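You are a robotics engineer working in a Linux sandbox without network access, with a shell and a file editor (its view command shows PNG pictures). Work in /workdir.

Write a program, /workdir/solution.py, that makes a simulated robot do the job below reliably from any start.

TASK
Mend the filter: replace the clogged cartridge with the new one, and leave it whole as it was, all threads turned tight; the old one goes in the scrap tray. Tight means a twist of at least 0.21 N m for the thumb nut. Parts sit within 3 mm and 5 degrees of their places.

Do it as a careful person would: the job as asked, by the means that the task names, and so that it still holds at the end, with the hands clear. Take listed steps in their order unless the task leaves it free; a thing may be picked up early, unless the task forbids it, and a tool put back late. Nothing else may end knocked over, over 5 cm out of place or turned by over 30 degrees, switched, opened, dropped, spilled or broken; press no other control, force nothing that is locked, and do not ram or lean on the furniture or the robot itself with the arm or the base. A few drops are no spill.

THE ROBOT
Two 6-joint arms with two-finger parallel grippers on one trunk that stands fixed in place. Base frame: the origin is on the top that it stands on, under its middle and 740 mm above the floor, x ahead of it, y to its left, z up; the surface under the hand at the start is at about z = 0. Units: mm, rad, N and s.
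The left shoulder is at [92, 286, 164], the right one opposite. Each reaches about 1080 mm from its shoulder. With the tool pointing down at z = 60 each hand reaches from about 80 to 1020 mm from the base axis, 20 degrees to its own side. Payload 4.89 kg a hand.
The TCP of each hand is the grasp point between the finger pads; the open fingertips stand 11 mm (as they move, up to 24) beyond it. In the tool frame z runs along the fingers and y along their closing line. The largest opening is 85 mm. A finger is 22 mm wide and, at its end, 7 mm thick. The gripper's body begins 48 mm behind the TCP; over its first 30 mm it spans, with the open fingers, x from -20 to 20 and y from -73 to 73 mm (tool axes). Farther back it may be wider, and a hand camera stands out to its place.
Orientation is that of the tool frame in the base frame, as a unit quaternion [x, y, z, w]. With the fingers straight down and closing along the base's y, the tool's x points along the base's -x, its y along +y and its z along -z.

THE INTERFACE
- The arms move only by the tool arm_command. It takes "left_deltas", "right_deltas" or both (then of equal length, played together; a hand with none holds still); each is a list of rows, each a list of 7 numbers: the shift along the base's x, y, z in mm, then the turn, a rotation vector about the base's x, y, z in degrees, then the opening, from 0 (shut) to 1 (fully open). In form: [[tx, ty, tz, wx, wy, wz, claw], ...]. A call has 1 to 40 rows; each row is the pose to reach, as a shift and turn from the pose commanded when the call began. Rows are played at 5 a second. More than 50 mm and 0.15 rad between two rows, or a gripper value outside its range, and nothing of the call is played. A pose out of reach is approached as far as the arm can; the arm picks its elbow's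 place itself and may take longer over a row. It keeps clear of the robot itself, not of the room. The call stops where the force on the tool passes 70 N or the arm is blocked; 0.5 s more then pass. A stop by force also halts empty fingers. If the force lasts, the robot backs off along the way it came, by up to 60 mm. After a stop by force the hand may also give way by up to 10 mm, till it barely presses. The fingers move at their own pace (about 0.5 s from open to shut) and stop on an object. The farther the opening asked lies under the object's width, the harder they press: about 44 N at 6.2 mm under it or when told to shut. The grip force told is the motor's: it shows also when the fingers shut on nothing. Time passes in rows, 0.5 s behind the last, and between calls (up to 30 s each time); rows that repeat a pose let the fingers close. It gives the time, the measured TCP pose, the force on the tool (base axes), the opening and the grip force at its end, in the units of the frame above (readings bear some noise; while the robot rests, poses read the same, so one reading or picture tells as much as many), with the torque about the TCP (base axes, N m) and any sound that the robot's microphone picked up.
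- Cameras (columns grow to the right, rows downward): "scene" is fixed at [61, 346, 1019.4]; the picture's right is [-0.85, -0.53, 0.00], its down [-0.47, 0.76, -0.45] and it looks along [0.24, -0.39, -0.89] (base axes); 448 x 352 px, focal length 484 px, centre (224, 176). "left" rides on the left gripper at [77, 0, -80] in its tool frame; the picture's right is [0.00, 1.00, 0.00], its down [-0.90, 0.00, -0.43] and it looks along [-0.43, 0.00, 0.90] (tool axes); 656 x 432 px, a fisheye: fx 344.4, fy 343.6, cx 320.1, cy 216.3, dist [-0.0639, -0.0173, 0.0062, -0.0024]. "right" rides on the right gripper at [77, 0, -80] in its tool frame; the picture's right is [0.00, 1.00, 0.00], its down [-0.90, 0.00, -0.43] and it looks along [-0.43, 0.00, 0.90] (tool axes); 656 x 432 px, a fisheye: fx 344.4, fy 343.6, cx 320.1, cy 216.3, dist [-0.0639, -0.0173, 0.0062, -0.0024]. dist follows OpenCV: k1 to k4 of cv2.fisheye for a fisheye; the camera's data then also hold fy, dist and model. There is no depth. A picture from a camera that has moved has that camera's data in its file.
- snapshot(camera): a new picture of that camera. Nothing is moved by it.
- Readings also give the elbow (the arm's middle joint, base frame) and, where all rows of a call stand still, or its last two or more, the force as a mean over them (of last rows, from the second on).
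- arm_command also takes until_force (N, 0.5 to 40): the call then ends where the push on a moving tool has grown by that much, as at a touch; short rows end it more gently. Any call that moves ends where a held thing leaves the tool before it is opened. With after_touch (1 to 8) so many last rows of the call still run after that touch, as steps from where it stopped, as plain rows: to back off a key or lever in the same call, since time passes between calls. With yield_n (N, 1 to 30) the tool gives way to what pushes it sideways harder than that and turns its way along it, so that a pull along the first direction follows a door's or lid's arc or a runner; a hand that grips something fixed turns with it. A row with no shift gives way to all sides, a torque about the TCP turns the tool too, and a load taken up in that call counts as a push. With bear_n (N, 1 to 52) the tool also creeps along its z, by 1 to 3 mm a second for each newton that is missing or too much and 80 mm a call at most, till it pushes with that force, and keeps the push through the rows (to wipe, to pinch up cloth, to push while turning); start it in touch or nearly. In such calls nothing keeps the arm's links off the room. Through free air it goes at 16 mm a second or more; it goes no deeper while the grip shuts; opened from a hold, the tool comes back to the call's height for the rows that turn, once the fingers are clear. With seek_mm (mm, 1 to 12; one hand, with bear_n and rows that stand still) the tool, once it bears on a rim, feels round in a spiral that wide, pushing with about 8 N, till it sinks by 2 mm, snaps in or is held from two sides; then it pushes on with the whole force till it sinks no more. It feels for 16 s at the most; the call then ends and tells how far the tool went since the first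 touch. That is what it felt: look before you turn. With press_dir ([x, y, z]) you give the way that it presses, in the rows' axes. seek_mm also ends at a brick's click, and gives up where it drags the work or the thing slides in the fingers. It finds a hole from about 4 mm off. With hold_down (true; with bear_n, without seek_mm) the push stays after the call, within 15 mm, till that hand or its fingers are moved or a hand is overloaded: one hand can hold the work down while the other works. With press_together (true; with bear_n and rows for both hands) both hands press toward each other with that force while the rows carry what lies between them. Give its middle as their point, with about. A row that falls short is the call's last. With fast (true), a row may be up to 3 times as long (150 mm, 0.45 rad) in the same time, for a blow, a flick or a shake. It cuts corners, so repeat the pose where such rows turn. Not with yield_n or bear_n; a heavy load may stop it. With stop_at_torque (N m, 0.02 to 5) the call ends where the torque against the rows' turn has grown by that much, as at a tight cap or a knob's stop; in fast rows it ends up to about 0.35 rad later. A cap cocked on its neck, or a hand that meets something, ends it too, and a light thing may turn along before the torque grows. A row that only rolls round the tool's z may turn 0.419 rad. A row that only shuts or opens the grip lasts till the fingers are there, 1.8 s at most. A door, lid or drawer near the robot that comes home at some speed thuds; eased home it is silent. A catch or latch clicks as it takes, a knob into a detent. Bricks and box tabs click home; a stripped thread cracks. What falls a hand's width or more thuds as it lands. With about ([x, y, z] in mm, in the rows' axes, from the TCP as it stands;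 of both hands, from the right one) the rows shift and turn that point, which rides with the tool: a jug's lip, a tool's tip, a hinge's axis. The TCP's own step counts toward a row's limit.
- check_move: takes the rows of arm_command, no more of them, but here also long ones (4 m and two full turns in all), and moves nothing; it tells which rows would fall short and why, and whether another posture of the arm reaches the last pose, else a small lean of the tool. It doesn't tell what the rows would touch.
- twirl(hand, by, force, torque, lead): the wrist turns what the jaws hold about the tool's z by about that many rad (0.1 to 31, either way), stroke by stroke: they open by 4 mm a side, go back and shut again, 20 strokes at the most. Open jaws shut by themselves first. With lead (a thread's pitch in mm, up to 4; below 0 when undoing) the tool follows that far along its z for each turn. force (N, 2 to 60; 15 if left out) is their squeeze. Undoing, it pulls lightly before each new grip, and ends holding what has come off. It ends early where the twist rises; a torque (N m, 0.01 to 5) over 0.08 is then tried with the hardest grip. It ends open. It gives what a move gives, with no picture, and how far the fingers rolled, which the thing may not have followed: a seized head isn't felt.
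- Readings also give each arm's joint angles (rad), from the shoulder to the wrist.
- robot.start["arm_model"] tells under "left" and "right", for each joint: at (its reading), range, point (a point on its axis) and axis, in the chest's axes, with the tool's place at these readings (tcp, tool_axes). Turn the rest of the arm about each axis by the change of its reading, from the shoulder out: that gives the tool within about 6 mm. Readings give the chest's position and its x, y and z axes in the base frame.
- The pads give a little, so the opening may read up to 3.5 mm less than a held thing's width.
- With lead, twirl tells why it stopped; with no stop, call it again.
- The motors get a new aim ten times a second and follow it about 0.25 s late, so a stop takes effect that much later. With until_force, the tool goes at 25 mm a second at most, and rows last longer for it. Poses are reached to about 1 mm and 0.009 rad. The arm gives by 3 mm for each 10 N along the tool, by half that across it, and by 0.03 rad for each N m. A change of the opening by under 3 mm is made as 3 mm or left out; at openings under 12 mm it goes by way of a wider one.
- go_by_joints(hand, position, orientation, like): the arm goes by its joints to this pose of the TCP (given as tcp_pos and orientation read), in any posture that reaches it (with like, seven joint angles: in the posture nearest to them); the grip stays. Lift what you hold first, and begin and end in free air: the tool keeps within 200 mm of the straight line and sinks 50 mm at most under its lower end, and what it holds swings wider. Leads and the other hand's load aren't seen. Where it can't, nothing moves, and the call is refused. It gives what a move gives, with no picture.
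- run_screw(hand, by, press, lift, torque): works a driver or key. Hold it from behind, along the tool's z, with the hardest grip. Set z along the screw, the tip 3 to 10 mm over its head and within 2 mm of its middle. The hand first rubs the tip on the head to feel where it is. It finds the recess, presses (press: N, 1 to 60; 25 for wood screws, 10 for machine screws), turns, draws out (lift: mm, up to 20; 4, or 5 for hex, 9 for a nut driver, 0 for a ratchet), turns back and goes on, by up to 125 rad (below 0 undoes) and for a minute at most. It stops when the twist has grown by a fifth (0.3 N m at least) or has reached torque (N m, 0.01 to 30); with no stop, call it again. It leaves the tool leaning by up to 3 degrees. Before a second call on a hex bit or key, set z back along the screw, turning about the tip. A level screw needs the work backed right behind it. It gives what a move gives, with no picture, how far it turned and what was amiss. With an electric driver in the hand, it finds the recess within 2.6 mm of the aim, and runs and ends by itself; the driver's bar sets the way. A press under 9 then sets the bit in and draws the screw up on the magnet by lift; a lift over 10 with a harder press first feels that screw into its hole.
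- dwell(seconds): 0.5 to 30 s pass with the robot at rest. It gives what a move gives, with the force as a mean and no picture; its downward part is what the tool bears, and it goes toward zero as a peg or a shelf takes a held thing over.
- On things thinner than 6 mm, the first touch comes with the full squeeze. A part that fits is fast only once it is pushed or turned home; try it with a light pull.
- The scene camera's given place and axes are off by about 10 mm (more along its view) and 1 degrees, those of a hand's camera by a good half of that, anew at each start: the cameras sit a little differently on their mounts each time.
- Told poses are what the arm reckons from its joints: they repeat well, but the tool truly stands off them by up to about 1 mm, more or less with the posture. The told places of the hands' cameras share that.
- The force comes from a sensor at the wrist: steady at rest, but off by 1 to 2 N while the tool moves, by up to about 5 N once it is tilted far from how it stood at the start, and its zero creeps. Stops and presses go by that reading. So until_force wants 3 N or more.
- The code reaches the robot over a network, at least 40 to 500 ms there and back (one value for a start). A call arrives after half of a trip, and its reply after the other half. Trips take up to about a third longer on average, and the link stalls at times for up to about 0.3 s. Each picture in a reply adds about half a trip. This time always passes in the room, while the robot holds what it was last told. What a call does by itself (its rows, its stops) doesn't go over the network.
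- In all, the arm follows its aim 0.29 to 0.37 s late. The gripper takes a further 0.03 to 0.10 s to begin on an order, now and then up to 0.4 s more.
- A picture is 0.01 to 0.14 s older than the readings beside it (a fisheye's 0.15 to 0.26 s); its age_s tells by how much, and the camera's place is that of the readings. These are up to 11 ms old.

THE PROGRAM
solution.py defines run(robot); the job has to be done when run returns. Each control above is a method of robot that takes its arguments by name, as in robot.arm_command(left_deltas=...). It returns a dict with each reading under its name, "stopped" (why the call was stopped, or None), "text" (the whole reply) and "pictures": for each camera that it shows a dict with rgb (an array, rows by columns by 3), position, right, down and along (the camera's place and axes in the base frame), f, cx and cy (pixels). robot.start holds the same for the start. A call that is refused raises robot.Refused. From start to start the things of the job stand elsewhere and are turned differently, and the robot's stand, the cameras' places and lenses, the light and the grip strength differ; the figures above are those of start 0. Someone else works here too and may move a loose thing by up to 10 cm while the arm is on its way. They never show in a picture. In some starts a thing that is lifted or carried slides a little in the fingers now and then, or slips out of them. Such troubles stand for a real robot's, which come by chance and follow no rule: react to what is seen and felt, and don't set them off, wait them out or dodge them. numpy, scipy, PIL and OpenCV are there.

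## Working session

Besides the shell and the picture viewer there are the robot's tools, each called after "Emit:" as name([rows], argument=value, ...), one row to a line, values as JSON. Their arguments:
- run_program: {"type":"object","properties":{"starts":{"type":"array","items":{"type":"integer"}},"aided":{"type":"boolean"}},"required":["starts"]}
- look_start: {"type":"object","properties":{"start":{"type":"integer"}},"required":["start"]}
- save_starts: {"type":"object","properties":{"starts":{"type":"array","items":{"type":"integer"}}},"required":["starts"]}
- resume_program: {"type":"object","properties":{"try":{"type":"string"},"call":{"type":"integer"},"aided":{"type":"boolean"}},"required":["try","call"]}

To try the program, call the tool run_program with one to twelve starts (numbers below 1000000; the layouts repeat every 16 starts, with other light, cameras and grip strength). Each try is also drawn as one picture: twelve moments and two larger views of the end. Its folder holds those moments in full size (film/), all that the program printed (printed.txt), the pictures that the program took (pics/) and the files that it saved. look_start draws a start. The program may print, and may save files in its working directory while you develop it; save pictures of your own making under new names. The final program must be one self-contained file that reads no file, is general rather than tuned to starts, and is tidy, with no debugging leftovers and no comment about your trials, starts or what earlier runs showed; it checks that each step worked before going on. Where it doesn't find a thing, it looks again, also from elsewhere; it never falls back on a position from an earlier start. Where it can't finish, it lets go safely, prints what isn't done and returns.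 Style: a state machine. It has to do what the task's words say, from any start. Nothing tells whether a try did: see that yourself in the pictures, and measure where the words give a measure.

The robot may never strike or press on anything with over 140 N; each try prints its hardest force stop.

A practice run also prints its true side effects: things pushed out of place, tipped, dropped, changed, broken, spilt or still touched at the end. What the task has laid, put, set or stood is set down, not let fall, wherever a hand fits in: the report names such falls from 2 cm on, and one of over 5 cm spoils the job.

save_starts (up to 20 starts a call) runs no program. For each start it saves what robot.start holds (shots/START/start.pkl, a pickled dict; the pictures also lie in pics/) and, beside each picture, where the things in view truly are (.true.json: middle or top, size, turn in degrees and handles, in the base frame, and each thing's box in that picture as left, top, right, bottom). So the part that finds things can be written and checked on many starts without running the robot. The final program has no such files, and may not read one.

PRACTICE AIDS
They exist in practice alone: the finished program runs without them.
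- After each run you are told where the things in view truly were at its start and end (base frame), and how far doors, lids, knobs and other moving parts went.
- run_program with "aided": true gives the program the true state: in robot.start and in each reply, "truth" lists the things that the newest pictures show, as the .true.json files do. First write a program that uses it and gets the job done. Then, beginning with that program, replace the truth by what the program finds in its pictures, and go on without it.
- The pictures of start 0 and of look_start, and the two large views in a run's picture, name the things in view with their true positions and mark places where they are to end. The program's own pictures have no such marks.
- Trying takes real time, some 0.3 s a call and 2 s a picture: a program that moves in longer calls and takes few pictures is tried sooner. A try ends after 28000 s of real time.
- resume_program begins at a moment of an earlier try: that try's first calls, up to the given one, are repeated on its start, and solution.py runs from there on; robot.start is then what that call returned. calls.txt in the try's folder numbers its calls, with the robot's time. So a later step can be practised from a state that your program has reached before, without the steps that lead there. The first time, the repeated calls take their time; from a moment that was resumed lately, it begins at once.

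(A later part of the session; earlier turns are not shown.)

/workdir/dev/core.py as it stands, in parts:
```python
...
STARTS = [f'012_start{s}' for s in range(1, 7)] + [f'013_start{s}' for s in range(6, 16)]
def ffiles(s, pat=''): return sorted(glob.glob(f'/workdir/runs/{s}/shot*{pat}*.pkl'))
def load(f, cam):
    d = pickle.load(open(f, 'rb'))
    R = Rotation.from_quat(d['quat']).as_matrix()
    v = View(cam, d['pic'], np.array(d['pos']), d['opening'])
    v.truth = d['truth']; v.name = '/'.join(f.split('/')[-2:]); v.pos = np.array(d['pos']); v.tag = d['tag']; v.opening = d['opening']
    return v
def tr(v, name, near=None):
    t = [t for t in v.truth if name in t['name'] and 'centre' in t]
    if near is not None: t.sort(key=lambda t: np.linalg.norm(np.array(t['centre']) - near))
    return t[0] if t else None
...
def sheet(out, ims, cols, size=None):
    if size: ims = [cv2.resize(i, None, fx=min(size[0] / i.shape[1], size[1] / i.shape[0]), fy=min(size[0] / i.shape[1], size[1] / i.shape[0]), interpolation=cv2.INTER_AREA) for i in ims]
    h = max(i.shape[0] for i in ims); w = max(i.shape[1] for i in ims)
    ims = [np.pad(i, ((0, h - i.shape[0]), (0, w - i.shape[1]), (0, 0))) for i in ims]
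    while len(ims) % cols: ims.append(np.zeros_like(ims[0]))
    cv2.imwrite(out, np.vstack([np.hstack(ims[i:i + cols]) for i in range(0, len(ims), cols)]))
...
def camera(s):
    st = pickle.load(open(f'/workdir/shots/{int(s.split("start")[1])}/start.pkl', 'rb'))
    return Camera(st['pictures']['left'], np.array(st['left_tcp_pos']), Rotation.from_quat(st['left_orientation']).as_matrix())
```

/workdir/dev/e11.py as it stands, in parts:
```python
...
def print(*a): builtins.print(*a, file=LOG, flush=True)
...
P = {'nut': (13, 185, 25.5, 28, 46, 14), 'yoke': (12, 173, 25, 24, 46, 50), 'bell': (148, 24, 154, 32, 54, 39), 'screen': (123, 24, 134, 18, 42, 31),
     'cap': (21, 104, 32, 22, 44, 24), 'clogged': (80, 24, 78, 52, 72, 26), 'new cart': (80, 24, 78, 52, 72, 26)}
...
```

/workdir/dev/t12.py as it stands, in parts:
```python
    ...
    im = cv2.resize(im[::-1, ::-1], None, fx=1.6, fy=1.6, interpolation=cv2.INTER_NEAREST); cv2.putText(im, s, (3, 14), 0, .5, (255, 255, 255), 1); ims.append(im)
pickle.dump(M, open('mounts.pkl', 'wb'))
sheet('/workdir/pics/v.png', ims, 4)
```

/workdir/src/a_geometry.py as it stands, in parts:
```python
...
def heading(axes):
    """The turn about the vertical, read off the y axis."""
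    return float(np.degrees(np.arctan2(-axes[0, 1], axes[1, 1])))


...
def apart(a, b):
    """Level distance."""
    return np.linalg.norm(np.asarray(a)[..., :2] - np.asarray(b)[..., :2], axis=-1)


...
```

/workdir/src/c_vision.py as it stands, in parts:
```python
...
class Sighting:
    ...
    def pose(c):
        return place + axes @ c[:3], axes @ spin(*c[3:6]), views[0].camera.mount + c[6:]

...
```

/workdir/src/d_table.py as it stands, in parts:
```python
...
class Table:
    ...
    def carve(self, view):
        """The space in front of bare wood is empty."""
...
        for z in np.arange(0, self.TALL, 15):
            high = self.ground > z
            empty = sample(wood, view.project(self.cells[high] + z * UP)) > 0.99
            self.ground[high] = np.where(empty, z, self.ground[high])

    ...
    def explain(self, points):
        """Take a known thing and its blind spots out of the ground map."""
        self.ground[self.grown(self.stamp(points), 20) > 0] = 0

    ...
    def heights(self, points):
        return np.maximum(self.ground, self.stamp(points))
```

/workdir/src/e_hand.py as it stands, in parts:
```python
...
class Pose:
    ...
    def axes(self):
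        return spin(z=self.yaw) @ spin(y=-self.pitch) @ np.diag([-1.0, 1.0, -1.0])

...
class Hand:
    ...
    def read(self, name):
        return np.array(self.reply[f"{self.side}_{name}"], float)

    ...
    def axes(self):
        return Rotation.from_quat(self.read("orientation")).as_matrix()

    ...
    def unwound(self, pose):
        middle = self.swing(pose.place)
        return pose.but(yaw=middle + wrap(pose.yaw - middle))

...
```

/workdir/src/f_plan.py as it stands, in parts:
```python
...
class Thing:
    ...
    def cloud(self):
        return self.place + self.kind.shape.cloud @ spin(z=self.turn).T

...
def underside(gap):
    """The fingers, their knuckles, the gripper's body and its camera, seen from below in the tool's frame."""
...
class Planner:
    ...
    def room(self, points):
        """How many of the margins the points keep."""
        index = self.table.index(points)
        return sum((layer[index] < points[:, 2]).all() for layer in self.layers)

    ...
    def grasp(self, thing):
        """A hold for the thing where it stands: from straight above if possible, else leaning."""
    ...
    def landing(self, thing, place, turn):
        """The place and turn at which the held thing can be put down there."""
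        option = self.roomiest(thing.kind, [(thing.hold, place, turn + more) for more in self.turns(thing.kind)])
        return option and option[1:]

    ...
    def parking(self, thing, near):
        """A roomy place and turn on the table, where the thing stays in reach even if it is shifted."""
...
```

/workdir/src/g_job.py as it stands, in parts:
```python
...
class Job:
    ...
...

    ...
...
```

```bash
                    return spots[k], turns[t]
                merit[:, apart(spots, spots[k]) < 40] = -np.inf
        return None


E
cat > src/g_job.py <<'E'
# ---------------------------------------------------------------------------- the job

class Goal(Enum):
    TABLE = "set aside"
    TRAY = "put in the scrap tray"
    SEAT = "fitted"
    TIGHT = "turned tight"


class State(Enum):
    SURVEY = auto()
    GAUGE = auto()
    TAKE_STOCK = auto()
    LOCATE = auto()
    SEARCH = auto()
    GRIP = auto()
    UNSCREW = auto()
    CARRY = auto()
    PUT_DOWN = auto()
    SCREW = auto()
    TIGHTEN = auto()
    NEXT_STEP = auto()
    INSPECT = auto()
    RECOVER = auto()
    GIVE_UP = auto()
    DONE = auto()


LOOKOUTS = [np.array([x, y, 380.0]) for x, y in ((380, 300), (270, 160), (230, -40), (370, -130))]
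STOWED = Pose(np.array([420.0, -480.0, 420.0]))
HOVER = 70.0                # the height over a grasp from which a thing is measured
THREAD = 6.5                # a nut's travel on its stud
STROKE_LEAD = 2 * Hand.ROLL / 360       # the thread's pitch is 1 mm
NUT_LOOSE = 37.0            # the opening that clears a nut between strokes
TIGHT = 0.35                # N m; 0.21 is asked, the rest covers the sensor's noise
MOST_TROUBLES, MOST_STATES = 4, 45      # in one step


class Job:
    """The state machine. Each state is the method of its name, and returns the next state."""

    def __init__(self, robot):
        self.refused = robot.Refused
        self.hand, self.idle_hand = Hand(robot, "left"), Hand(robot, "right")
        self.snapshot = lambda: robot.snapshot(camera="left")["pictures"]["left"]
        self.camera = Camera(robot.start["pictures"]["left"], self.hand.tcp, self.hand.axes)
        self.table = Table()
        self.filter, self.frame, self.views = None, np.zeros((0, 3)), []

        nuts = [Thing(f"{name} thumb nut", NUT, np.array([0, side * STUD_Y, 185]))
                for name, side in (("left", 1), ("right", -1))]
        shell = [Thing("yoke", YOKE, 173 * UP), Thing("bell", BELL, 24 * UP),
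                 Thing("screen", SCREEN, 24 * UP), Thing("end cap", CAP, 104 * UP)]
        self.old, self.new = Thing("clogged cartridge", CLOGGED, 24 * UP), Thing("new cartridge", NEW, 24 * UP)
        self.tray = Thing("scrap tray", TRAY)
        self.parts = [*nuts, *shell, self.old]
        self.things = [*self.parts, self.new, self.tray]
        self.steps = [(thing, Goal.TABLE) for thing in nuts + shell]
        self.steps += [(self.old, Goal.TRAY), (self.new, Goal.SEAT)]
        self.steps += [(thing, Goal.SEAT) for thing in reversed(nuts + shell)]
        self.steps += [(nuts[k], Goal.TIGHT) for k in (1, 0, 1)] + [(self.old, Goal.TRAY)]

        self.started = False        # all things have been found
        self.holding = False        # the step's thing hangs in the fingers
        self.regrip = False         # it has to be set aside and taken anew
        self.landing = None         # goal, place and turn of the descent to come
        self.lookouts = None        # what is left of the current search
        self.troubles, self.states = [], 0

    def run(self):
        state = State.SURVEY
        while state is not State.DONE:
            self.states += 1
            try:
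                state = getattr(self, state.name.lower())()
            except (Trouble, self.refused) as trouble:
                self.troubles.append(str(trouble))
                state = State.RECOVER
            if state is not State.DONE and (len(self.troubles) > MOST_TROUBLES or self.states > MOST_STATES):
                state = State.GIVE_UP

    # ---- helpers

    @property
    def thing(self):
        return self.steps[0][0]

    @property
    def goal(self):
        return self.steps[0][1]

    def others(self, thing):
        return [other for other in self.things if other is not thing and other.place is not None]

    def planner(self):
        return Planner(self.hand, self.table, np.vstack([self.frame, *(t.cloud() for t in self.others(self.thing))]))

    def load(self):
        return [self.thing.cloud_in_hand()[::7]] if self.holding else []

    def lift_clear(self, towards=None):
        """Rise to the height at which the hand can cross to a pose, and tell that height."""
        aim = self.hand.aim
        height = self.planner().cruise(aim, towards or aim, self.load())
        if aim.place[2] < height - 1:
            self.hand.rise(height)
        return height

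    def cross(self, pose):
        """Go over everything to above a pose."""
        height = max(self.lift_clear(pose), pose.place[2])
        self.hand.move(pose.at(height).but(gap=0 if self.holding else pose.gap), rest=1)
        self.check_grip()

    def go(self, pose):
        """Bring the empty hand to a pose, from above."""
        hand = self.hand
        if apart(pose.place, hand.aim.place) > 6 or abs(pose.yaw - hand.aim.yaw) + abs(pose.pitch - hand.aim.pitch) > 5:
            self.cross(pose)
        elif pose.place[2] > hand.aim.place[2] + 1:
            hand.rise(pose.place[2])
        level = pose.at(hand.aim.place[2])
        if apart(level.place, hand.aim.place) + abs(level.yaw - hand.aim.yaw) + abs(level.gap - hand.aim.gap) > 0.1:
            hand.move(level, rest=1)
        if pose.place[2] < hand.aim.place[2] - 1 and hand.feel_down(pose.place[2]):
            raise Trouble(f"the hand met something on its way to the {self.thing.name}")

    def check_grip(self):
        if self.holding and not self.hand.grips(self.thing.kind):
            raise Trouble(f"the {self.thing.name} has left the fingers")

    def look(self):
        return View(self.camera, self.snapshot(), self.hand.tcp, float(self.hand.read("opening")))

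    def look_from(self, pose):
        self.cross(pose)
        return self.past_load(self.look())

    def past_load(self, view):
        for cloud in self.load():
            view.paint(view.open, view.tcp + cloud @ view.axes.T, 0.0, rim=6)
        return view

    def spot(self, thing, views):
        """Note where the pictures agree on showing a thing, on the table or in the filter."""
        taken = [other.place for other in self.others(thing) if other.place[2] < 10 and other is not self.tray]
        seen = [s for view in views for s in search(view, thing.kind, view.tcp * [1, 1, 0], 330)
                if thing is self.tray or all(apart(s.place, place) > 24 for place in taken)]
        if self.started and thing.seat is not None:
            seen += [s for view in views for s in search(view, thing.kind, thing.seat, 6)]

        def votes(one):
            credit = 1.0 if self.table.ground[self.table.index(one.place)] < 170 else 0.3
            return credit * sum(s.quality * s.tinted for s in seen if apart(s.place, one.place) < 12)

        if seen:
            thing.note(max(seen, key=votes))
        return bool(seen)

    def hunt(self, thing):
        """Look for a thing from one place after another: round the hand first, then over the whole table."""
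        hand = self.hand
        if self.lookouts is None:
            here = hand.aim.at(320).place
            poses = [(here, turn) for turn in (0, 120, -120)] + [(p, turn) for turn in (0, -100) for p in LOOKOUTS]
            self.lookouts = (Pose(place, hand.swing(place) + turn) for place, turn in poses)
        self.lift_clear()
        if not any(self.spot(thing, [self.look_from(pose)]) for pose in self.lookouts if hand.reaches(pose)):
            raise Trouble(f"the {thing.name} is nowhere to be seen")

    def on_stud(self, thing):
        return thing.kind is NUT and apart(thing.place, thing.seat) < 3 and thing.place[2] > thing.seat[2] - 4

    def in_tray(self, place, rim):
        x, y, z = (place - self.tray.place) @ spin(z=self.tray.turn)
        return abs(x) < 63 - rim and abs(y) < 53 - rim and z < 8

    def arrived(self, view, seen):
        """Whether the step's thing is seen to stand where the step wants it."""
        thing, place = self.thing, seen.place
        if lean(seen.axes) > 5:
            return False
        if self.goal is Goal.TABLE:
            return place[2] < 3 and not self.in_tray(place, 0)
        if self.goal is Goal.TRAY:
            thing_cloud = thing.cloud()
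            view.paint(view.open, thing_cloud, 0.0, rim=3)
            return self.in_tray(place, 24) and view.bare(place + circle(34, 0, 40)) < 0.5
        square = thing.kind.round or abs(wrap(thing.turn - heading(self.filter.axes), 180)) < 4
        return square and apart(place, thing.seat) < 3 and abs(place[2] - thing.seat[2]) < 3

    def gauge_hold(self, view):
        """Measure how the held thing has slid or tipped in the fingers; false if it can't be made out."""
        thing, hold, axes = self.thing, self.thing.hold, self.hand.aim.axes
        level = spin(z=self.hand.aim.yaw)
        own = level if thing.kind.round else level @ spin(z=90)
        slack = np.array([3, 0.5, 5, 0, 2, 0] if thing.kind.round else [0.5, 3, 5, 2, 0, 0.5])
        foot = view.tcp + axes @ hold.offset
        seen = fit([view], thing.kind, foot, own, slack, reaches=(14, 10, 8, 6, 4, 3, 2, 2))
        ahead, _, up = seen.axes[:, 2] @ level
        tip = np.degrees(np.arctan2(ahead, up))
        if abs(tip) < 3.5:
            seen, tip = fit([view], thing.kind, foot, own, slack * [1, 1, 1, 0, 0, 0], reaches=(14, 10, 8, 6, 4, 3, 2, 2)), 0.0
        if seen.quality < 0.28:
            return False
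        slid = (seen.place - foot) @ axes * [1, 0, 1]
        thing.hold = Hold(hold.angle, self.hand.aim.pitch + tip, hold.offset + slid ** 3 / (slid ** 2 + 1.2 ** 2))
        return True

    def foot(self):
        return self.hand.tcp + self.hand.aim.axes @ self.thing.hold.offset

    def let_go(self):
        self.hand.set_gap(self.thing.kind.gap)
        self.holding = self.regrip = False

    def stroke(self, nut, z, yaw):
        """Let go of a nut on its stud, roll the wrist to yaw and grip again."""
        hand = self.hand
        loose = Pose(nut.seat, hand.aim.yaw, gap=NUT_LOOSE).at(z)
        hand.move(hand.aim.but(gap=NUT_LOOSE), loose, loose.but(yaw=yaw), turn=hand.QUICK_ROLL, rest=2)
        unloaded = hand.read("contact_force")[2], hand.twist()
        hand.set_gap(0)
        if not hand.grips(NUT):
            raise Trouble(f"the {nut.name} isn't between the fingers")
        return unloaded

    # ---- states

    def survey(self):
        """Stow the other arm, look over the table and find the filter."""
        self.idle_hand.move(STOWED)
        yaw = (0, -50, 50)[len(self.troubles) % 3]
        self.views = [self.look_from(Pose(place, yaw)) for place in LOOKOUTS]
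        seen = [spot_filter(view, view.tcp * [1, 1, 0], 330) for view in self.views]
        self.filter = max(filter(None, seen), key=lambda s: s.quality, default=None)
        if not self.filter:
            raise Trouble("the filter is nowhere to be seen")
        return State.GAUGE

    def gauge(self):
        """Look at the filter from four sides: that gives its pose and the error of the camera's mount."""
        hand, near = self.hand, []
        over = Pose(self.filter.place).at(270)
        self.cross(over)
        hand.move(over)
        for turn in (-135, -45, 45, 135):
            hand.move(over.but(yaw=hand.swing(over.place) + turn), turn=hand.QUICK_ROLL, rest=1)
            near.append(self.look())
        whole = gauge_filter([view for view in self.views if view.shows(self.filter.place + 185 * UP)], near, self.filter)
        if not whole:
            self.camera.mount = np.zeros(6)
            raise Trouble("the filter can't be made out from close by")
        self.filter, self.camera.mount = whole, whole.mount
        self.frame = whole.place + FRAME.cloud @ whole.axes.T
        for thing in (*self.parts, self.new):
            thing.seat = whole.place + whole.axes @ thing.seat
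        for thing in self.parts:
            thing.place, thing.turn = thing.seat, heading(whole.axes)
        self.views += near
        for view in self.views:
            self.table.carve(view)
        self.table.explain(self.frame)
        return State.TAKE_STOCK

    def take_stock(self):
        """Find the new cartridge and the tray before anything is taken apart."""
        for thing in (self.new, self.tray):
            self.lookouts = None
            if not self.spot(thing, self.views):
                self.hunt(thing)
            self.table.explain(thing.cloud())
        self.started, self.lookouts, self.troubles = True, None, []
        return State.LOCATE

    def locate(self):
        """Measure the step's thing from just above, and choose what to do with it."""
        thing = self.thing
        hold = self.planner().grasp(thing)
        if not hold:
            return State.SEARCH
        thing.hold, before = hold, (thing.place, thing.turn)
        self.go(self.hand.unwound(hold.pose(thing.place, thing.turn, thing.kind.gap)).raised(HOVER))
        view = self.look()
        seen = measure(view, thing.kind, thing.place, thing.turn)
        if not seen:
            thing.hold = replace(hold, angle=hold.angle + (90 if thing.kind.round else 180))
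            return State.SEARCH
        thing.note(seen)
        if apart(thing.place, before[0]) > 6 or abs(thing.turn - before[1]) > 5:
            return State.LOCATE
        self.lookouts = None
        if self.goal in (Goal.SEAT, Goal.TIGHT) and self.on_stud(thing):
            down = thing.place[2] < thing.seat[2] + 2.5
            return State.TIGHTEN if down and self.goal is Goal.TIGHT else State.SCREW
        return State.NEXT_STEP if self.arrived(view, seen) else State.GRIP

    def search(self):
        self.hunt(self.thing)
        return State.LOCATE

    def grip(self):
        """Come down round the thing, see that it is still there, and shut the fingers."""
        thing, hand = self.thing, self.hand
        if self.on_stud(thing):
            thing.place = thing.seat * [1, 1, 0] + thing.place[2] * UP
        self.go(hand.unwound(thing.hold.pose(thing.place, thing.turn, thing.kind.gap)))
        seen = fit([self.look()], thing.kind, thing.place, spin(z=thing.turn), (4, 4, 0, 0, 0, 0))
        if seen.quality < 0.28 or apart(seen.place, thing.place) > 3.5:
            return State.LOCATE
        if self.on_stud(thing):
            return State.UNSCREW
        hand.set_gap(0)
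        self.holding = True
        self.check_grip()
        return State.CARRY

    def unscrew(self):
        """Turn the nut up its stud, stroke by stroke, till a light pull finds it free."""
        nut, hand = self.thing, self.hand
        middle, z = hand.swing(nut.seat), hand.aim.place[2]
        for _ in range(10):
            unloaded, _ = self.stroke(nut, z, middle - hand.ROLL)
            z = min(z + STROKE_LEAD, nut.seat[2] + THREAD + NUT.grip + 0.5)
            turned = hand.aim.at(z + 0.5).but(yaw=middle + hand.ROLL)
            hand.move(turned, turned.at(z + 2.5), turn=hand.QUICK_ROLL, rest=2)
            if hand.read("contact_force")[2] - unloaded > -2.7:
                self.holding = True
                self.check_grip()
                return State.CARRY
        raise Trouble(f"the {nut.name} doesn't come off")

    def carry(self):
        """Take the held thing to above its goal, and see that both are as expected."""
        thing, goal, planner, landing = self.thing, self.goal, self.planner(), None
        self.lift_clear()
        self.check_grip()
        if goal is Goal.TRAY and not self.regrip:
            landing = planner.landing(thing, self.tray.place + 4 * UP, thing.turn)
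        elif goal is not Goal.TABLE and not self.regrip:
            start = thing.seat + (THREAD * UP if thing.kind is NUT else 0)
            landing = planner.landing(thing, start, heading(self.filter.axes))
        if not landing:
            goal, landing = Goal.TABLE, planner.parking(thing, self.filter.place)
        if not landing:
            raise Trouble(f"there is no room to put the {thing.name}")
        self.landing = place, turn = landing
        self.cross(self.hand.unwound(thing.hold.pose(place, turn, 0)))
        view = self.look()
        if not self.gauge_hold(view) and goal is not Goal.TABLE:
            self.regrip = True
            return State.CARRY
        self.past_load(view)
        if goal is Goal.TABLE:
            spot = place + (thing.kind.shape.cloud * [1, 1, 0]) @ spin(z=turn).T
            if view.bare(spot) < 0.8:
                self.table.block(spot)
                return State.CARRY
        elif goal is Goal.TRAY:
            seen = fit([view], TRAY, self.tray.place, spin(z=self.tray.turn), (6, 6, 0, 0, 0, 3))
            if seen.quality < 0.2 or seen.tinted < 0.4:
                self.hunt(self.tray)
                return State.CARRY
            self.tray.note(seen)
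            self.landing = self.tray.place + 4 * UP, turn
        return State.PUT_DOWN

    def put_down(self):
        """Lower the thing till it touches, and let go only if it has come all the way down."""
        thing, hand, (place, turn) = self.thing, self.hand, self.landing
        pose = hand.unwound(thing.hold.pose(place, turn, 0))
        hand.move(pose.at(hand.aim.place[2]))
        fitting = place[2] > 10
        for last_try in (False, True):
            if not hand.feel_down(pose.place[2] - 8):
                self.check_grip()
                if fitting or not hand.feel_down(fingertip(0)):
                    break
            self.check_grip()
            gauged = self.gauge_hold(self.look())
            if self.foot()[2] < place[2] + 3 or not (gauged or fitting):
                thing.place, thing.turn = place, turn
                self.let_go()
                return State.LOCATE
            if last_try or not fitting:
                break
            hand.seek()
        if fitting:
            self.regrip = True
        else:
            self.table.block(place + (thing.kind.shape.cloud * [1, 1, 0]) @ spin(z=turn).T)
        return State.CARRY

    def screw(self):
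        """Run the nut down its stud till the twist rises."""
        nut, hand = self.thing, self.hand
        middle, lowest = hand.swing(nut.seat), nut.seat[2] + NUT.grip
        z = max(nut.place[2] + NUT.grip, lowest)
        self.go(Pose(nut.seat, hand.aim.yaw, gap=NUT.gap).at(z))
        for _ in range(12):
            self.stroke(nut, z, middle + hand.ROLL)
            z = max(z - STROKE_LEAD, lowest)
            if hand.move(hand.aim.at(max(z - 1, lowest)).but(yaw=middle - hand.ROLL), turn=10, stop_at_torque=0.12):
                break
        else:
            raise Trouble(f"the {nut.name} doesn't catch its thread")
        if z > lowest + 2.5:
            return State.UNSCREW
        self.let_go()
        nut.place = nut.seat
        return State.LOCATE if self.goal is Goal.TIGHT else State.NEXT_STEP

    def tighten(self):
        """Turn the nut on in small steps till the wrist reads the twist."""
        nut, hand = self.thing, self.hand
        z = nut.seat[2] + NUT.grip
        self.go(Pose(nut.seat, hand.aim.yaw, gap=NUT.gap).at(z))
        _, unloaded = self.stroke(nut, z, hand.swing(nut.seat) + 90)
        for _ in range(40):
            hand.move(hand.aim.but(yaw=hand.aim.yaw - 2), rest=1)
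            if hand.twist() - unloaded > TIGHT - 0.06 and hand.twist(readings=4) - unloaded > TIGHT:
                self.let_go()
                return State.NEXT_STEP
        self.let_go()
        return State.SCREW

    def next_step(self):
        self.lift_clear()
        if len(self.steps) == 1:
            return State.INSPECT
        self.steps.pop(0)
        self.troubles, self.states = [], 0
        return State.LOCATE

    def inspect(self):
        """See the filter whole, and leave the hand well above it."""
        over = Pose(self.filter.place).at(300)
        whole = fit([self.look_from(over)], FILTER, self.filter.place, self.filter.axes, (3, 3, 0, 0, 0, 3))
        self.hand.rise(400)
        good = whole.sure and apart(whole.place, self.filter.place) < 3
        print("The filter is mended." if good else "All steps are done, but the filter doesn't look whole.")
        return State.DONE

    def recover(self):
        """After a trouble: carry on with what is still held, else let go, draw back and look again."""
        self.lookouts = None
        if self.holding and self.hand.grips(self.thing.kind):
            return State.CARRY
        lost = self.holding
        self.let_go()
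        self.lift_clear()
        if not self.started:
            return State.TAKE_STOCK if len(self.frame) else State.SURVEY
        return State.SEARCH if lost else State.LOCATE

    def give_up(self):
        """Set down what is held, draw back, and tell what is left."""
        for wind_up in (self.set_down, self.let_go, self.lift_clear):
            try:
                wind_up()
            except (Trouble, self.refused) as trouble:
                print(f"While drawing back: {trouble}.")
        print(f"Stopped: {self.troubles[-1] if self.troubles else f'no headway with the {self.thing.name}'}.")
        for left in dict.fromkeys(f"Not done: the {thing.name} isn't {goal.value}." for thing, goal in self.steps):
            print(left)
        return State.DONE

    def set_down(self):
        if self.holding:
            self.lift_clear()
            landing = self.planner().parking(self.thing, self.filter.place)
            if landing:
                self.cross(self.hand.unwound(self.thing.hold.pose(*landing, 0)))
            self.hand.feel_down(fingertip(0))


def run(robot):
    Job(robot).run()
E
python3 - <<'E'
import re
p='/workdir/src/a_geometry.py'; s=open(p).read()
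s=s.replace("from dataclasses import dataclass, field\n","from dataclasses import dataclass, replace\nfrom enum import Enum, auto\n")
s=s.replace('''def wrap(angle''','''def lean(axes):
    return float(np.degrees(np.arccos(min(axes[2, 2], 1.0))))


def wrap(angle''')
open(p,'w').write(s)
p='/workdir/src/c_vision.py'; s=open(p).read()
s=s.replace('''    def tinted(self, kind, spots):''','''    def shows(self, point):
        return sample(self.open, self.project(point[None]))[0] > 0.99

    def wood(self):
        return cv2.medianBlur((self.likeness((0, 0), (0.05, 0.09)) > 0.25).astype(np.uint8), 7)

    def bare(self, points):
        """The share of the points in sight that show bare wood."""
        pixels = self.project(points)
        shown = sample(self.open, pixels) > 0.99
        return (sample(self.wood(), pixels)[shown].sum() + 1) / (shown.sum() + 1)

    def tinted(self, kind, spots):''')
s=s.replace('''def guesses(view''','''def measure(view, kind, place, turn):
    """A thing's pose from close by; upright and at the given height, unless the picture says otherwise."""
    roll = 0 if kind.round else 3
    flat = fit([view], kind, place, spin(z=turn), (6, 6, 0, 0, 0, roll))
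    free = fit([view], kind, flat.place, flat.axes, (3, 3, 4, 3, 3, roll), reaches=(4, 3, 2, 2))
    seen = flat if abs(free.place[2] - place[2]) < 2 and lean(free.axes) < 4 else free
    return seen if seen.sure else None


def guesses(view''')
open(p,'w').write(s)
p='/workdir/src/d_table.py'; s=open(p).read()
s=s.replace('''        wood = (view.likeness((0, 0), (0.05, 0.09)) > 0.25).astype(np.uint8)
        wood = cv2.erode(cv2.medianBlur(wood, 7), np.ones((3, 3), np.uint8)).astype(np.float32)
''','''        wood = cv2.erode(view.wood(), np.ones((3, 3), np.uint8)).astype(np.float32)
''')
s=s.replace('''    def heights(self''','''    def block(self, points):
        """Keep off a spot where something unknown may stand."""
        self.ground = np.maximum(self.ground, self.stamp(points + 30 * UP))

    def heights(self''')
open(p,'w').write(s)
E
cat > dev/hook.py <<'E'


# ======================================================================== DEV HOOKS
import pickle, time as _time, builtins, traceback
np.set_printoptions(suppress=True, precision=1, linewidth=200)
_LOG = open('log.txt', 'w'); _META = []; _S = dict(calls=0, state='', job=None, truth=[])
def log(*a): builtins.print(*a, file=_LOG, flush=True)
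_KEY = {NUT: 'nut', YOKE: 'yoke', BELL: 'bell', SCREEN: 'screen', CAP: 'cap', NEW: 'new cart', CLOGGED: 'clogged', TRAY: 'tray'}
def _true(kind, near):
    t = [t for t in _S['truth'] if _KEY.get(kind, '?') in t['name'] and 'centre' in t]
    if not t: return ''
    t = min(t, key=lambda t: np.linalg.norm(np.array(t['centre']) - near))
    return f"TRUE {t['centre'][:2]} z{t['foot_top_z'][0]} tilt {t['tilt']} yaw {t['yaw']}"
class _Robot:
    def __init__(self, robot): self.r, self.start, self.Refused = robot, robot.start, robot.Refused
    def __getattr__(self, name):
        def call(**kw):
            _S['calls'] += 1
            try: r = getattr(self.r, name)(**kw)
            except self.Refused as e: log('   REFUSED', name, e); raise
            if r.get('truth'): _S['truth'] = r['truth']
            if name == 'check_move':
                if 'every row' not in r['text']: log('   check:', r['text'][:160].replace('\n', ' | '))
            elif name != 'snapshot':
                t = ' | '.join(l for l in r['text'].split('\n') if not l.startswith(('left_', 'right_', 'chest', 't:', 'left joints', 'right joints')))
                if r['stopped'] or 'reach' in t or 'heard' in t or 'sound' in t or 'seek_mm' in kw or _S['state'] in ('unscrew', 'tighten', 'screw'):
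                    log('   call', _S['calls'], 't', r['t'], 'tcp', r['left_tcp_pos'], 'open', r['left_opening'], 'F', r['left_contact_force'], 'Mz', r['left_moment'][2], t[:200], _true(_S['job'].thing.kind, np.array(r['left_tcp_pos'])))
            return r
        return call
def _wrap_state(name):
    f = getattr(Job, name)
    def g(self):
        _S['state'] = name; t0 = _time.process_time()
        log(f"{name.upper()} {self.thing.name}/{self.goal.name} t={self.hand.reply['t']} call={_S['calls']} aim={self.hand.aim.place} yaw={self.hand.aim.yaw:.0f} pitch={self.hand.aim.pitch:.0f} place={self.thing.place}")
        try: r = f(self)
        except Trouble as e: log('   TROUBLE', e); builtins.print('TROUBLE', self.thing.name, name, str(e)[:70]); raise
        if name == 'carry': log('   landing', self.landing, 'regrip', self.regrip, '->', r.name)
        if name == 'take_stock': log('   new', self.new.place, 'tray', self.tray.place, round(self.tray.turn))
        if name == 'gauge': log('   filter', self.filter.place, round(heading(self.filter.axes), 2), round(self.filter.quality, 2), self.camera.mount); pickle.dump((self.camera.mount, self.filter.place, self.filter.axes), open('gauge.pkl', 'wb'))
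        if name in ('search', 'give_up') or (name, r.name) in (('carry', 'CARRY'), ('put_down', 'CARRY'), ('grip', 'LOCATE'), ('screw', 'UNSCREW'), ('tighten', 'SCREW')): builtins.print('..', self.thing.name, name, '->', r.name)
        return r
    setattr(Job, name, g)
for _s in State:
    if _s is not State.DONE: _wrap_state(_s.name.lower())
_look = Job.look
def _look2(self):
    v = _look(self)
    _META.append(dict(call=_S['calls'], truth=_S['truth'], pos=self.hand.tcp, quat=self.hand.read('orientation'), opening=float(self.hand.read('opening')), state=_S['state'], thing=self.thing.name, goal=self.goal.name, place=self.thing.place, turn=self.thing.turn, aim=(self.hand.aim.yaw, self.hand.aim.pitch), hold=(self.thing.hold.angle, self.thing.hold.pitch, self.thing.hold.offset), holding=self.holding, lens={k: v.picture[k] for k in v.picture if k != 'rgb'}))
    pickle.dump(_META, open('meta.pkl', 'wb'))
    return v
Job.look = _look2
_fit = fit
def fit(views, kind, place, axes, slack, *a, **k):
    s = _fit(views, kind, place, axes, slack, *a, **k)
    if _S['state'] not in ('survey', 'gauge', 'take_stock') and k.get('reaches') != (5, 3, 2, 2):
        log(f"   fit#{_S['calls']} {_KEY.get(kind)} {s.place} d={s.place - place} lean {lean(s.axes):.1f} q {s.quality:.2f} tint {s.tinted:.2f}", _true(kind, s.place))
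    return s
_bare = View.bare
def _bare2(self, p):
    b = _bare(self, p); log(f'   bare {b:.2f}'); return b
View.bare = _bare2
_spot = Job.spot
def _spot2(self, thing, views):
    r = _spot(self, thing, views); log(f"   spot#{_S['calls']}", thing.name, r, thing.place, _true(thing.kind, thing.place if thing.place is not None else np.zeros(3))); return r
Job.spot = _spot2
def run(robot):
    job = _S['job'] = Job(_Robot(robot))
    try: job.run()
    except Exception: log(traceback.format_exc()); raise
    log('END t', job.hand.reply['t'], 'calls', _S['calls'], 'cpu', round(_time.process_time()))
E
cat > dev/build.sh <<'E'
#!/bin/bash
cd /workdir
if [ "$1" = final ]; then cat src/[a-z]_*.py > solution.py; else cat src/[a-z]_*.py dev/hook.py $2 > solution.py; fi
python3 -c "import ast;ast.parse(open('solution.py').read())" && wc -l solution.py
E
chmod +x dev/build.sh; tail -c 200 src/c_vision.py | cat -A | tail -4; tail -c 100 src/d_table.py | cat -A | tail -4; python3 -m pyflakes --version
```

```text
                (4, 4, 4, 1, 1, 1), reaches=(8, 6, 4, 3, 3, 2, 2))$
    return whole if whole.quality > 0.55 else None$
$
$
    def heights(self, points):$
        return np.maximum(self.ground, self.stamp(points))$
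$
$
python3.13: No module named pyflakes
```

```bash
cd /workdir/dev && cat > t13.py <<'E'
from core import *
M = pickle.load(open('mounts.pkl', 'rb')); ims = []
class Rb:
    Refused = KeyError
    def __init__(s, st): s.start = st
for s in STARTS:
    st = pickle.load(open(f'/workdir/shots/{int(s.split("start")[1])}/start.pkl', 'rb'))
    job = Job(Rb(st)); cam = job.camera; cam.mount = M[s][0][:6]
    job.hand.reaches = lambda *p: apart(p[-1].place, job.hand.base) > 222
    job.views = [load(f, cam) for f in ffiles(s, 'survey')] + [load(f, cam) for f in ffiles(s, 'calib')][-4:]
    whole = job.filter = Sighting(M[s][1], M[s][2], 1, 1, None); job.frame = whole.place + FRAME.cloud @ whole.axes.T
    for t in (*job.parts, job.new): t.seat = whole.place + whole.axes @ t.seat
    for t in job.parts: t.place, t.turn = t.seat, heading(whole.axes)
    for v in job.views: job.table.carve(v)
    job.table.explain(job.frame)
    t0 = time.time(); job.take_stock(); out = [s, f'{time.time() - t0:.1f}s']
    for t, name in ((job.new, 'new cart'), (job.tray, 'tray')):
        e = apart(t.place, [tr(u, name) for u in job.views if tr(u, name)][0]['centre']); out.append(f'{name} {e:.1f}')
    t0 = time.time(); hands = []
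    while job.steps[0][1] is not Goal.TIGHT:
        t, g = job.steps[0]; P = job.planner(); h = P.grasp(t)
        if not h: out.append('NOGRASP ' + t.name); break
        t.hold = h; pose = job.hand.unwound(h.pose(t.place, t.turn, t.kind.gap)); r1 = P.room(pose.place + underside(t.kind.gap) @ pose.axes.T)
        L = P.parking(t, whole.place) if g is Goal.TABLE else P.landing(t, job.tray.place + 4 * UP, t.turn) if g is Goal.TRAY else P.landing(t, t.seat, heading(whole.axes))
        if not L: out.append('NOLAND ' + t.name); break
        t.place, t.turn = L; p2 = job.hand.unwound(h.pose(*L, t.kind.gap)); r2 = P.room(p2.place + underside(t.kind.gap) @ p2.axes.T)
        out.append(f'{t.name[:3]}:{pose.yaw:.0f}/{r1}>{p2.yaw:.0f}/{r2}')
        if t is job.old: H = job.table.heights(np.vstack([job.frame] + [x.cloud() for x in job.things]))
        job.steps.pop(0)
    print(*out, f'{time.time() - t0:.1f}s')
    im = cv2.applyColorMap((H / 270 * 255).astype(np.uint8), cv2.COLORMAP_JET); im[H == 0] = 255
    im = cv2.resize(im[::-1, ::-1], None, fx=1.6, fy=1.6, interpolation=cv2.INTER_NEAREST); cv2.putText(im, s, (3, 14), 0, .5, (255, 255, 255), 1); ims.append(im)
sheet('/workdir/pics/v.png', ims, 4)
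E
python3 t13.py
```

```text
012_start1 4.9s new cart 1.9 tray 1.9 lef:45/2>-30/3 rig:45/2>-30/3 yok:-90/3>-15/3 bel:60/3>-30/3 scr:60/3>-30/3 end:60/3>-15/3 clo:45/1>45/3 new:45/3>45/1 end:-15/3>60/3 scr:-30/3>60/3 bel:-30/3>60/3 yok:-15/3>-90/3 rig:-30/3>45/2 lef:-30/3>45/2 0.5s
012_start2 5.6s new cart 2.9 tray 0.8 lef:45/2>-30/3 rig:45/2>-45/3 yok:-90/3>-15/3 bel:60/3>-30/3 scr:60/3>-30/3 end:60/3>-75/3 clo:45/2>45/3 new:60/3>45/2 end:-75/3>60/3 scr:-30/3>60/3 bel:-30/3>60/3 yok:-15/3>-90/3 rig:-45/3>45/2 lef:-30/3>45/2 0.5s
012_start3 4.9s new cart 0.9 tray 1.6 lef:45/2>-30/3 rig:45/2>-30/3 yok:-90/3>15/3 bel:45/3>-30/3 scr:45/3>-75/3 end:60/3>-45/3 clo:45/2>45/3 new:45/3>45/2 end:-45/3>60/3 scr:-75/3>45/3 bel:-30/3>45/3 yok:15/3>-90/3 rig:-30/3>45/2 lef:-30/3>45/2 0.5s
012_start4 5.1s new cart 0.3 tray 1.7 lef:45/2>-30/3 rig:45/2>-30/3 yok:-90/3>-15/3 bel:60/3>0/3 scr:60/3>-30/3 end:60/3>15/3 clo:45/2>45/3 new:45/3>45/2 end:15/3>60/3 scr:-30/3>60/3 bel:0/3>60/3 yok:-15/3>-90/3 rig:-30/3>45/2 lef:-30/3>45/2 0.4s
012_start5 5.5s new cart 0.4 tray 1.1 lef:45/2>-30/3 rig:45/2>-60/3 yok:-90/3>-15/3 bel:60/3>-30/3 scr:60/3>-30/3 end:60/3>-45/3 clo:45/1>45/3 new:45/3>45/1 end:-45/3>60/3 scr:-30/3>60/3 bel:-30/3>60/3 yok:-15/3>-90/3 rig:-60/3>45/2 lef:-30/3>45/2 0.4s
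012_start6 5.0s new cart 1.4 tray 9.3 lef:45/2>-30/3 rig:45/2>-30/3 yok:-90/3>-15/3 bel:60/3>-30/3 scr:60/3>-30/3 end:60/3>-15/3 clo:45/2>45/3 new:45/3>45/2 end:-15/3>60/3 scr:-30/3>60/3 bel:-30/3>60/3 yok:-15/3>-90/3 rig:-30/3>45/2 lef:-30/3>45/2 0.5s
013_start6 4.4s new cart 1.3 tray 8.2 lef:45/2>-60/3 rig:45/2>-30/3 yok:-90/3>-30/3 bel:60/3>-30/3 scr:60/3>-30/3 end:60/3>-30/3 clo:45/2>45/3 new:45/3>45/2 end:-30/3>60/3 scr:-30/3>60/3 bel:-30/3>60/3 yok:-30/3>-90/3 rig:-30/3>45/2 lef:-60/3>45/2 0.4s
013_start7 4.8s new cart 1.6 tray 11.2 lef:45/2>-30/3 rig:45/2>-30/3 yok:-90/3>15/3 bel:60/3>-30/3 scr:60/3>-30/3 end:60/3>-60/3 clo:45/2>45/3 new:45/3>45/2 end:-60/3>60/3 scr:-30/3>60/3 bel:-30/3>60/3 yok:15/3>-90/3 rig:-30/3>45/2 lef:-30/3>45/2 0.6s
013_start8 4.6s new cart 0.3 tray 2.6 lef:45/2>-30/3 rig:45/2>-15/3 yok:-90/3>-75/3 bel:60/3>-105/3 scr:60/3>-30/3 end:60/3>-90/3 clo:45/2>45/3 new:45/3>45/2 end:-90/3>60/3 scr:-30/3>60/3 bel:-105/3>60/3 yok:-75/3>-90/3 rig:-15/3>45/2 lef:-30/3>45/2 0.4s
013_start9 4.5s new cart 1.0 tray 1.7 lef:45/2>-30/3 rig:45/2>-30/3 yok:-90/3>-60/3 bel:60/3>-30/3 scr:60/3>-30/3 end:60/3>-105/3 clo:45/2>45/3 new:45/3>45/2 end:-105/3>60/3 scr:-30/3>60/3 bel:-30/3>60/3 yok:-60/3>-90/3 rig:-30/3>45/2 lef:-30/3>45/2 0.3s
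013_start10 4.2s new cart 0.5 tray 1.7 lef:45/2>-30/3 rig:45/2>-15/3 yok:-90/3>-30/3 bel:60/3>-30/3 scr:60/3>-30/3 end:60/3>-30/3 clo:-45/2>-45/3 new:60/3>-45/2 end:-30/3>60/3 scr:-30/3>60/3 bel:-30/3>60/3 yok:-30/3>-90/3 rig:-15/3>45/2 lef:-30/3>45/2 0.5s
013_start11 4.2s new cart 0.3 tray 2.3 lef:45/2>-30/3 rig:45/2>-30/3 yok:-90/3>-15/3 bel:60/3>-30/3 scr:60/3>-30/3 end:60/3>-15/3 clo:45/2>45/3 new:45/3>45/2 end:-15/3>60/3 scr:-30/3>60/3 bel:-30/3>60/3 yok:-15/3>-90/3 rig:-30/3>45/2 lef:-30/3>45/2 0.5s
013_start12 4.9s new cart 0.7 tray 1.3 lef:45/2>-30/3 rig:45/2>-15/3 yok:-90/3>-45/3 bel:60/3>-45/3 scr:60/3>-30/3 end:60/3>-15/3 clo:45/2>45/3 new:-210/3>45/2 end:-15/3>60/3 scr:-30/3>60/3 bel:-45/3>60/3 yok:-45/3>-90/3 rig:-15/3>45/2 lef:-30/3>45/2 0.5s
013_start13 5.0s new cart 0.8 tray 1.7 lef:45/2>-30/3 rig:45/2>-45/3 yok:-90/3>-30/3 bel:60/3>-15/3 scr:60/3>-30/3 end:60/3>0/3 clo:45/2>45/3 new:45/3>45/2 end:0/3>60/3 scr:-30/3>60/3 bel:-15/3>60/3 yok:-30/3>-90/3 rig:-45/3>45/2 lef:-30/3>45/2 0.5s
013_start14 4.5s new cart 0.2 tray 5.2 lef:45/2>-15/3 rig:45/2>-15/3 yok:-90/3>0/3 bel:60/3>-30/3 scr:60/3>-15/3 end:60/3>-60/3 clo:-45/2>-45/3 new:45/3>-45/2 end:-60/3>60/3 scr:-15/3>60/3 bel:-30/3>60/3 yok:0/3>-90/3 rig:-15/3>45/2 lef:-15/3>45/2 0.5s
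013_start15 4.5s new cart 1.1 tray 11.2 lef:45/2>-15/3 rig:45/2>-30/3 yok:-90/3>-15/3 bel:60/3>-45/3 scr:60/3>-30/3 end:60/3>-30/3 clo:-45/2>-45/3 new:45/3>-45/2 end:-30/3>60/3 scr:-30/3>60/3 bel:-45/3>60/3 yok:-15/3>-90/3 rig:-30/3>45/2 lef:-15/3>45/2 0.4s
```

View /workdir/pics/v.png

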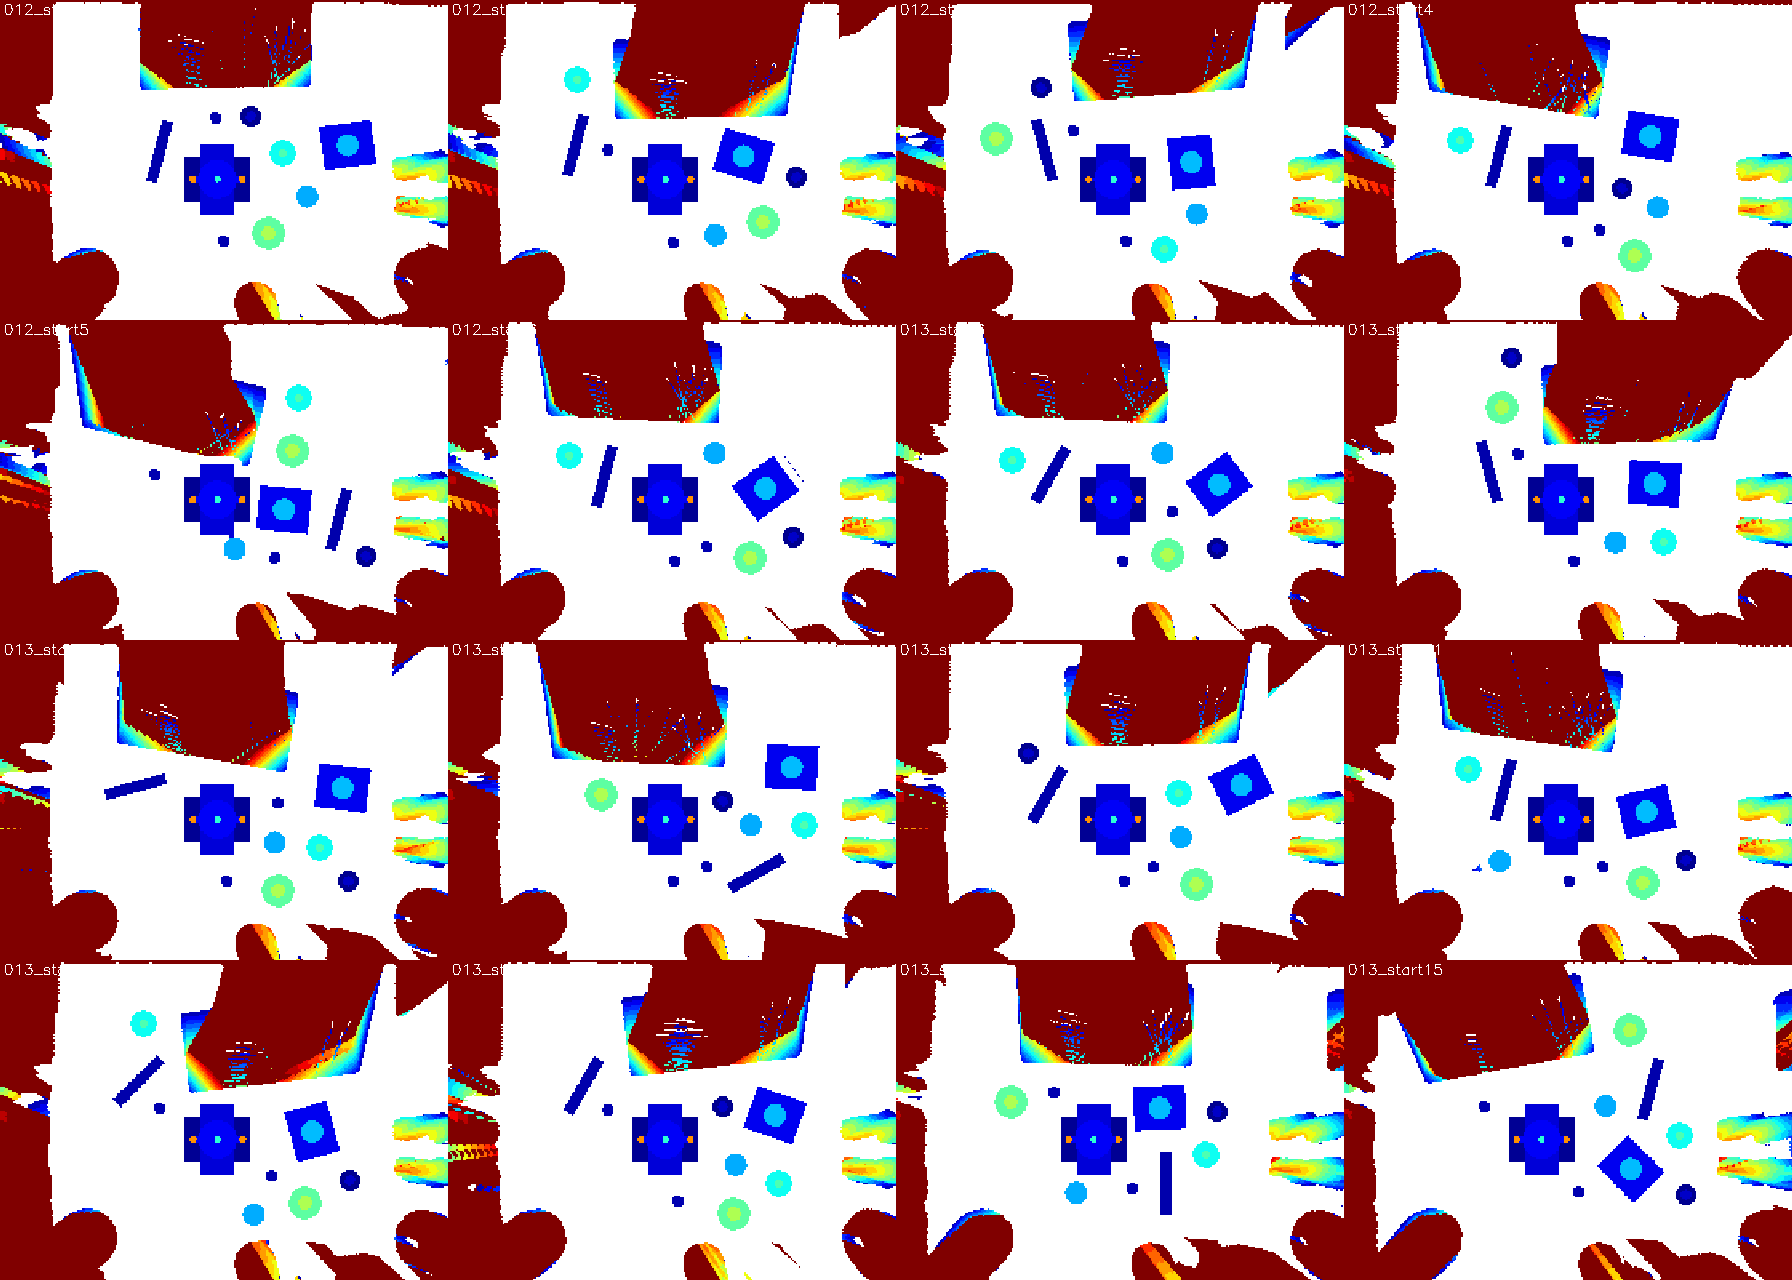

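```bash
cd /workdir && python3 - <<'E'
p='/workdir/src/g_job.py'; s=open(p).read()
s=s.replace("return credit * sum(s.quality * s.tinted for s in seen if apart(s.place, one.place) < 12)","return credit * sum(s.quality * s.tinted for s in (one, *seen) if apart(s.place, one.place) < 12)")
open(p,'w').write(s)
E
dev/build.sh
```

```text
1270 solution.py
```

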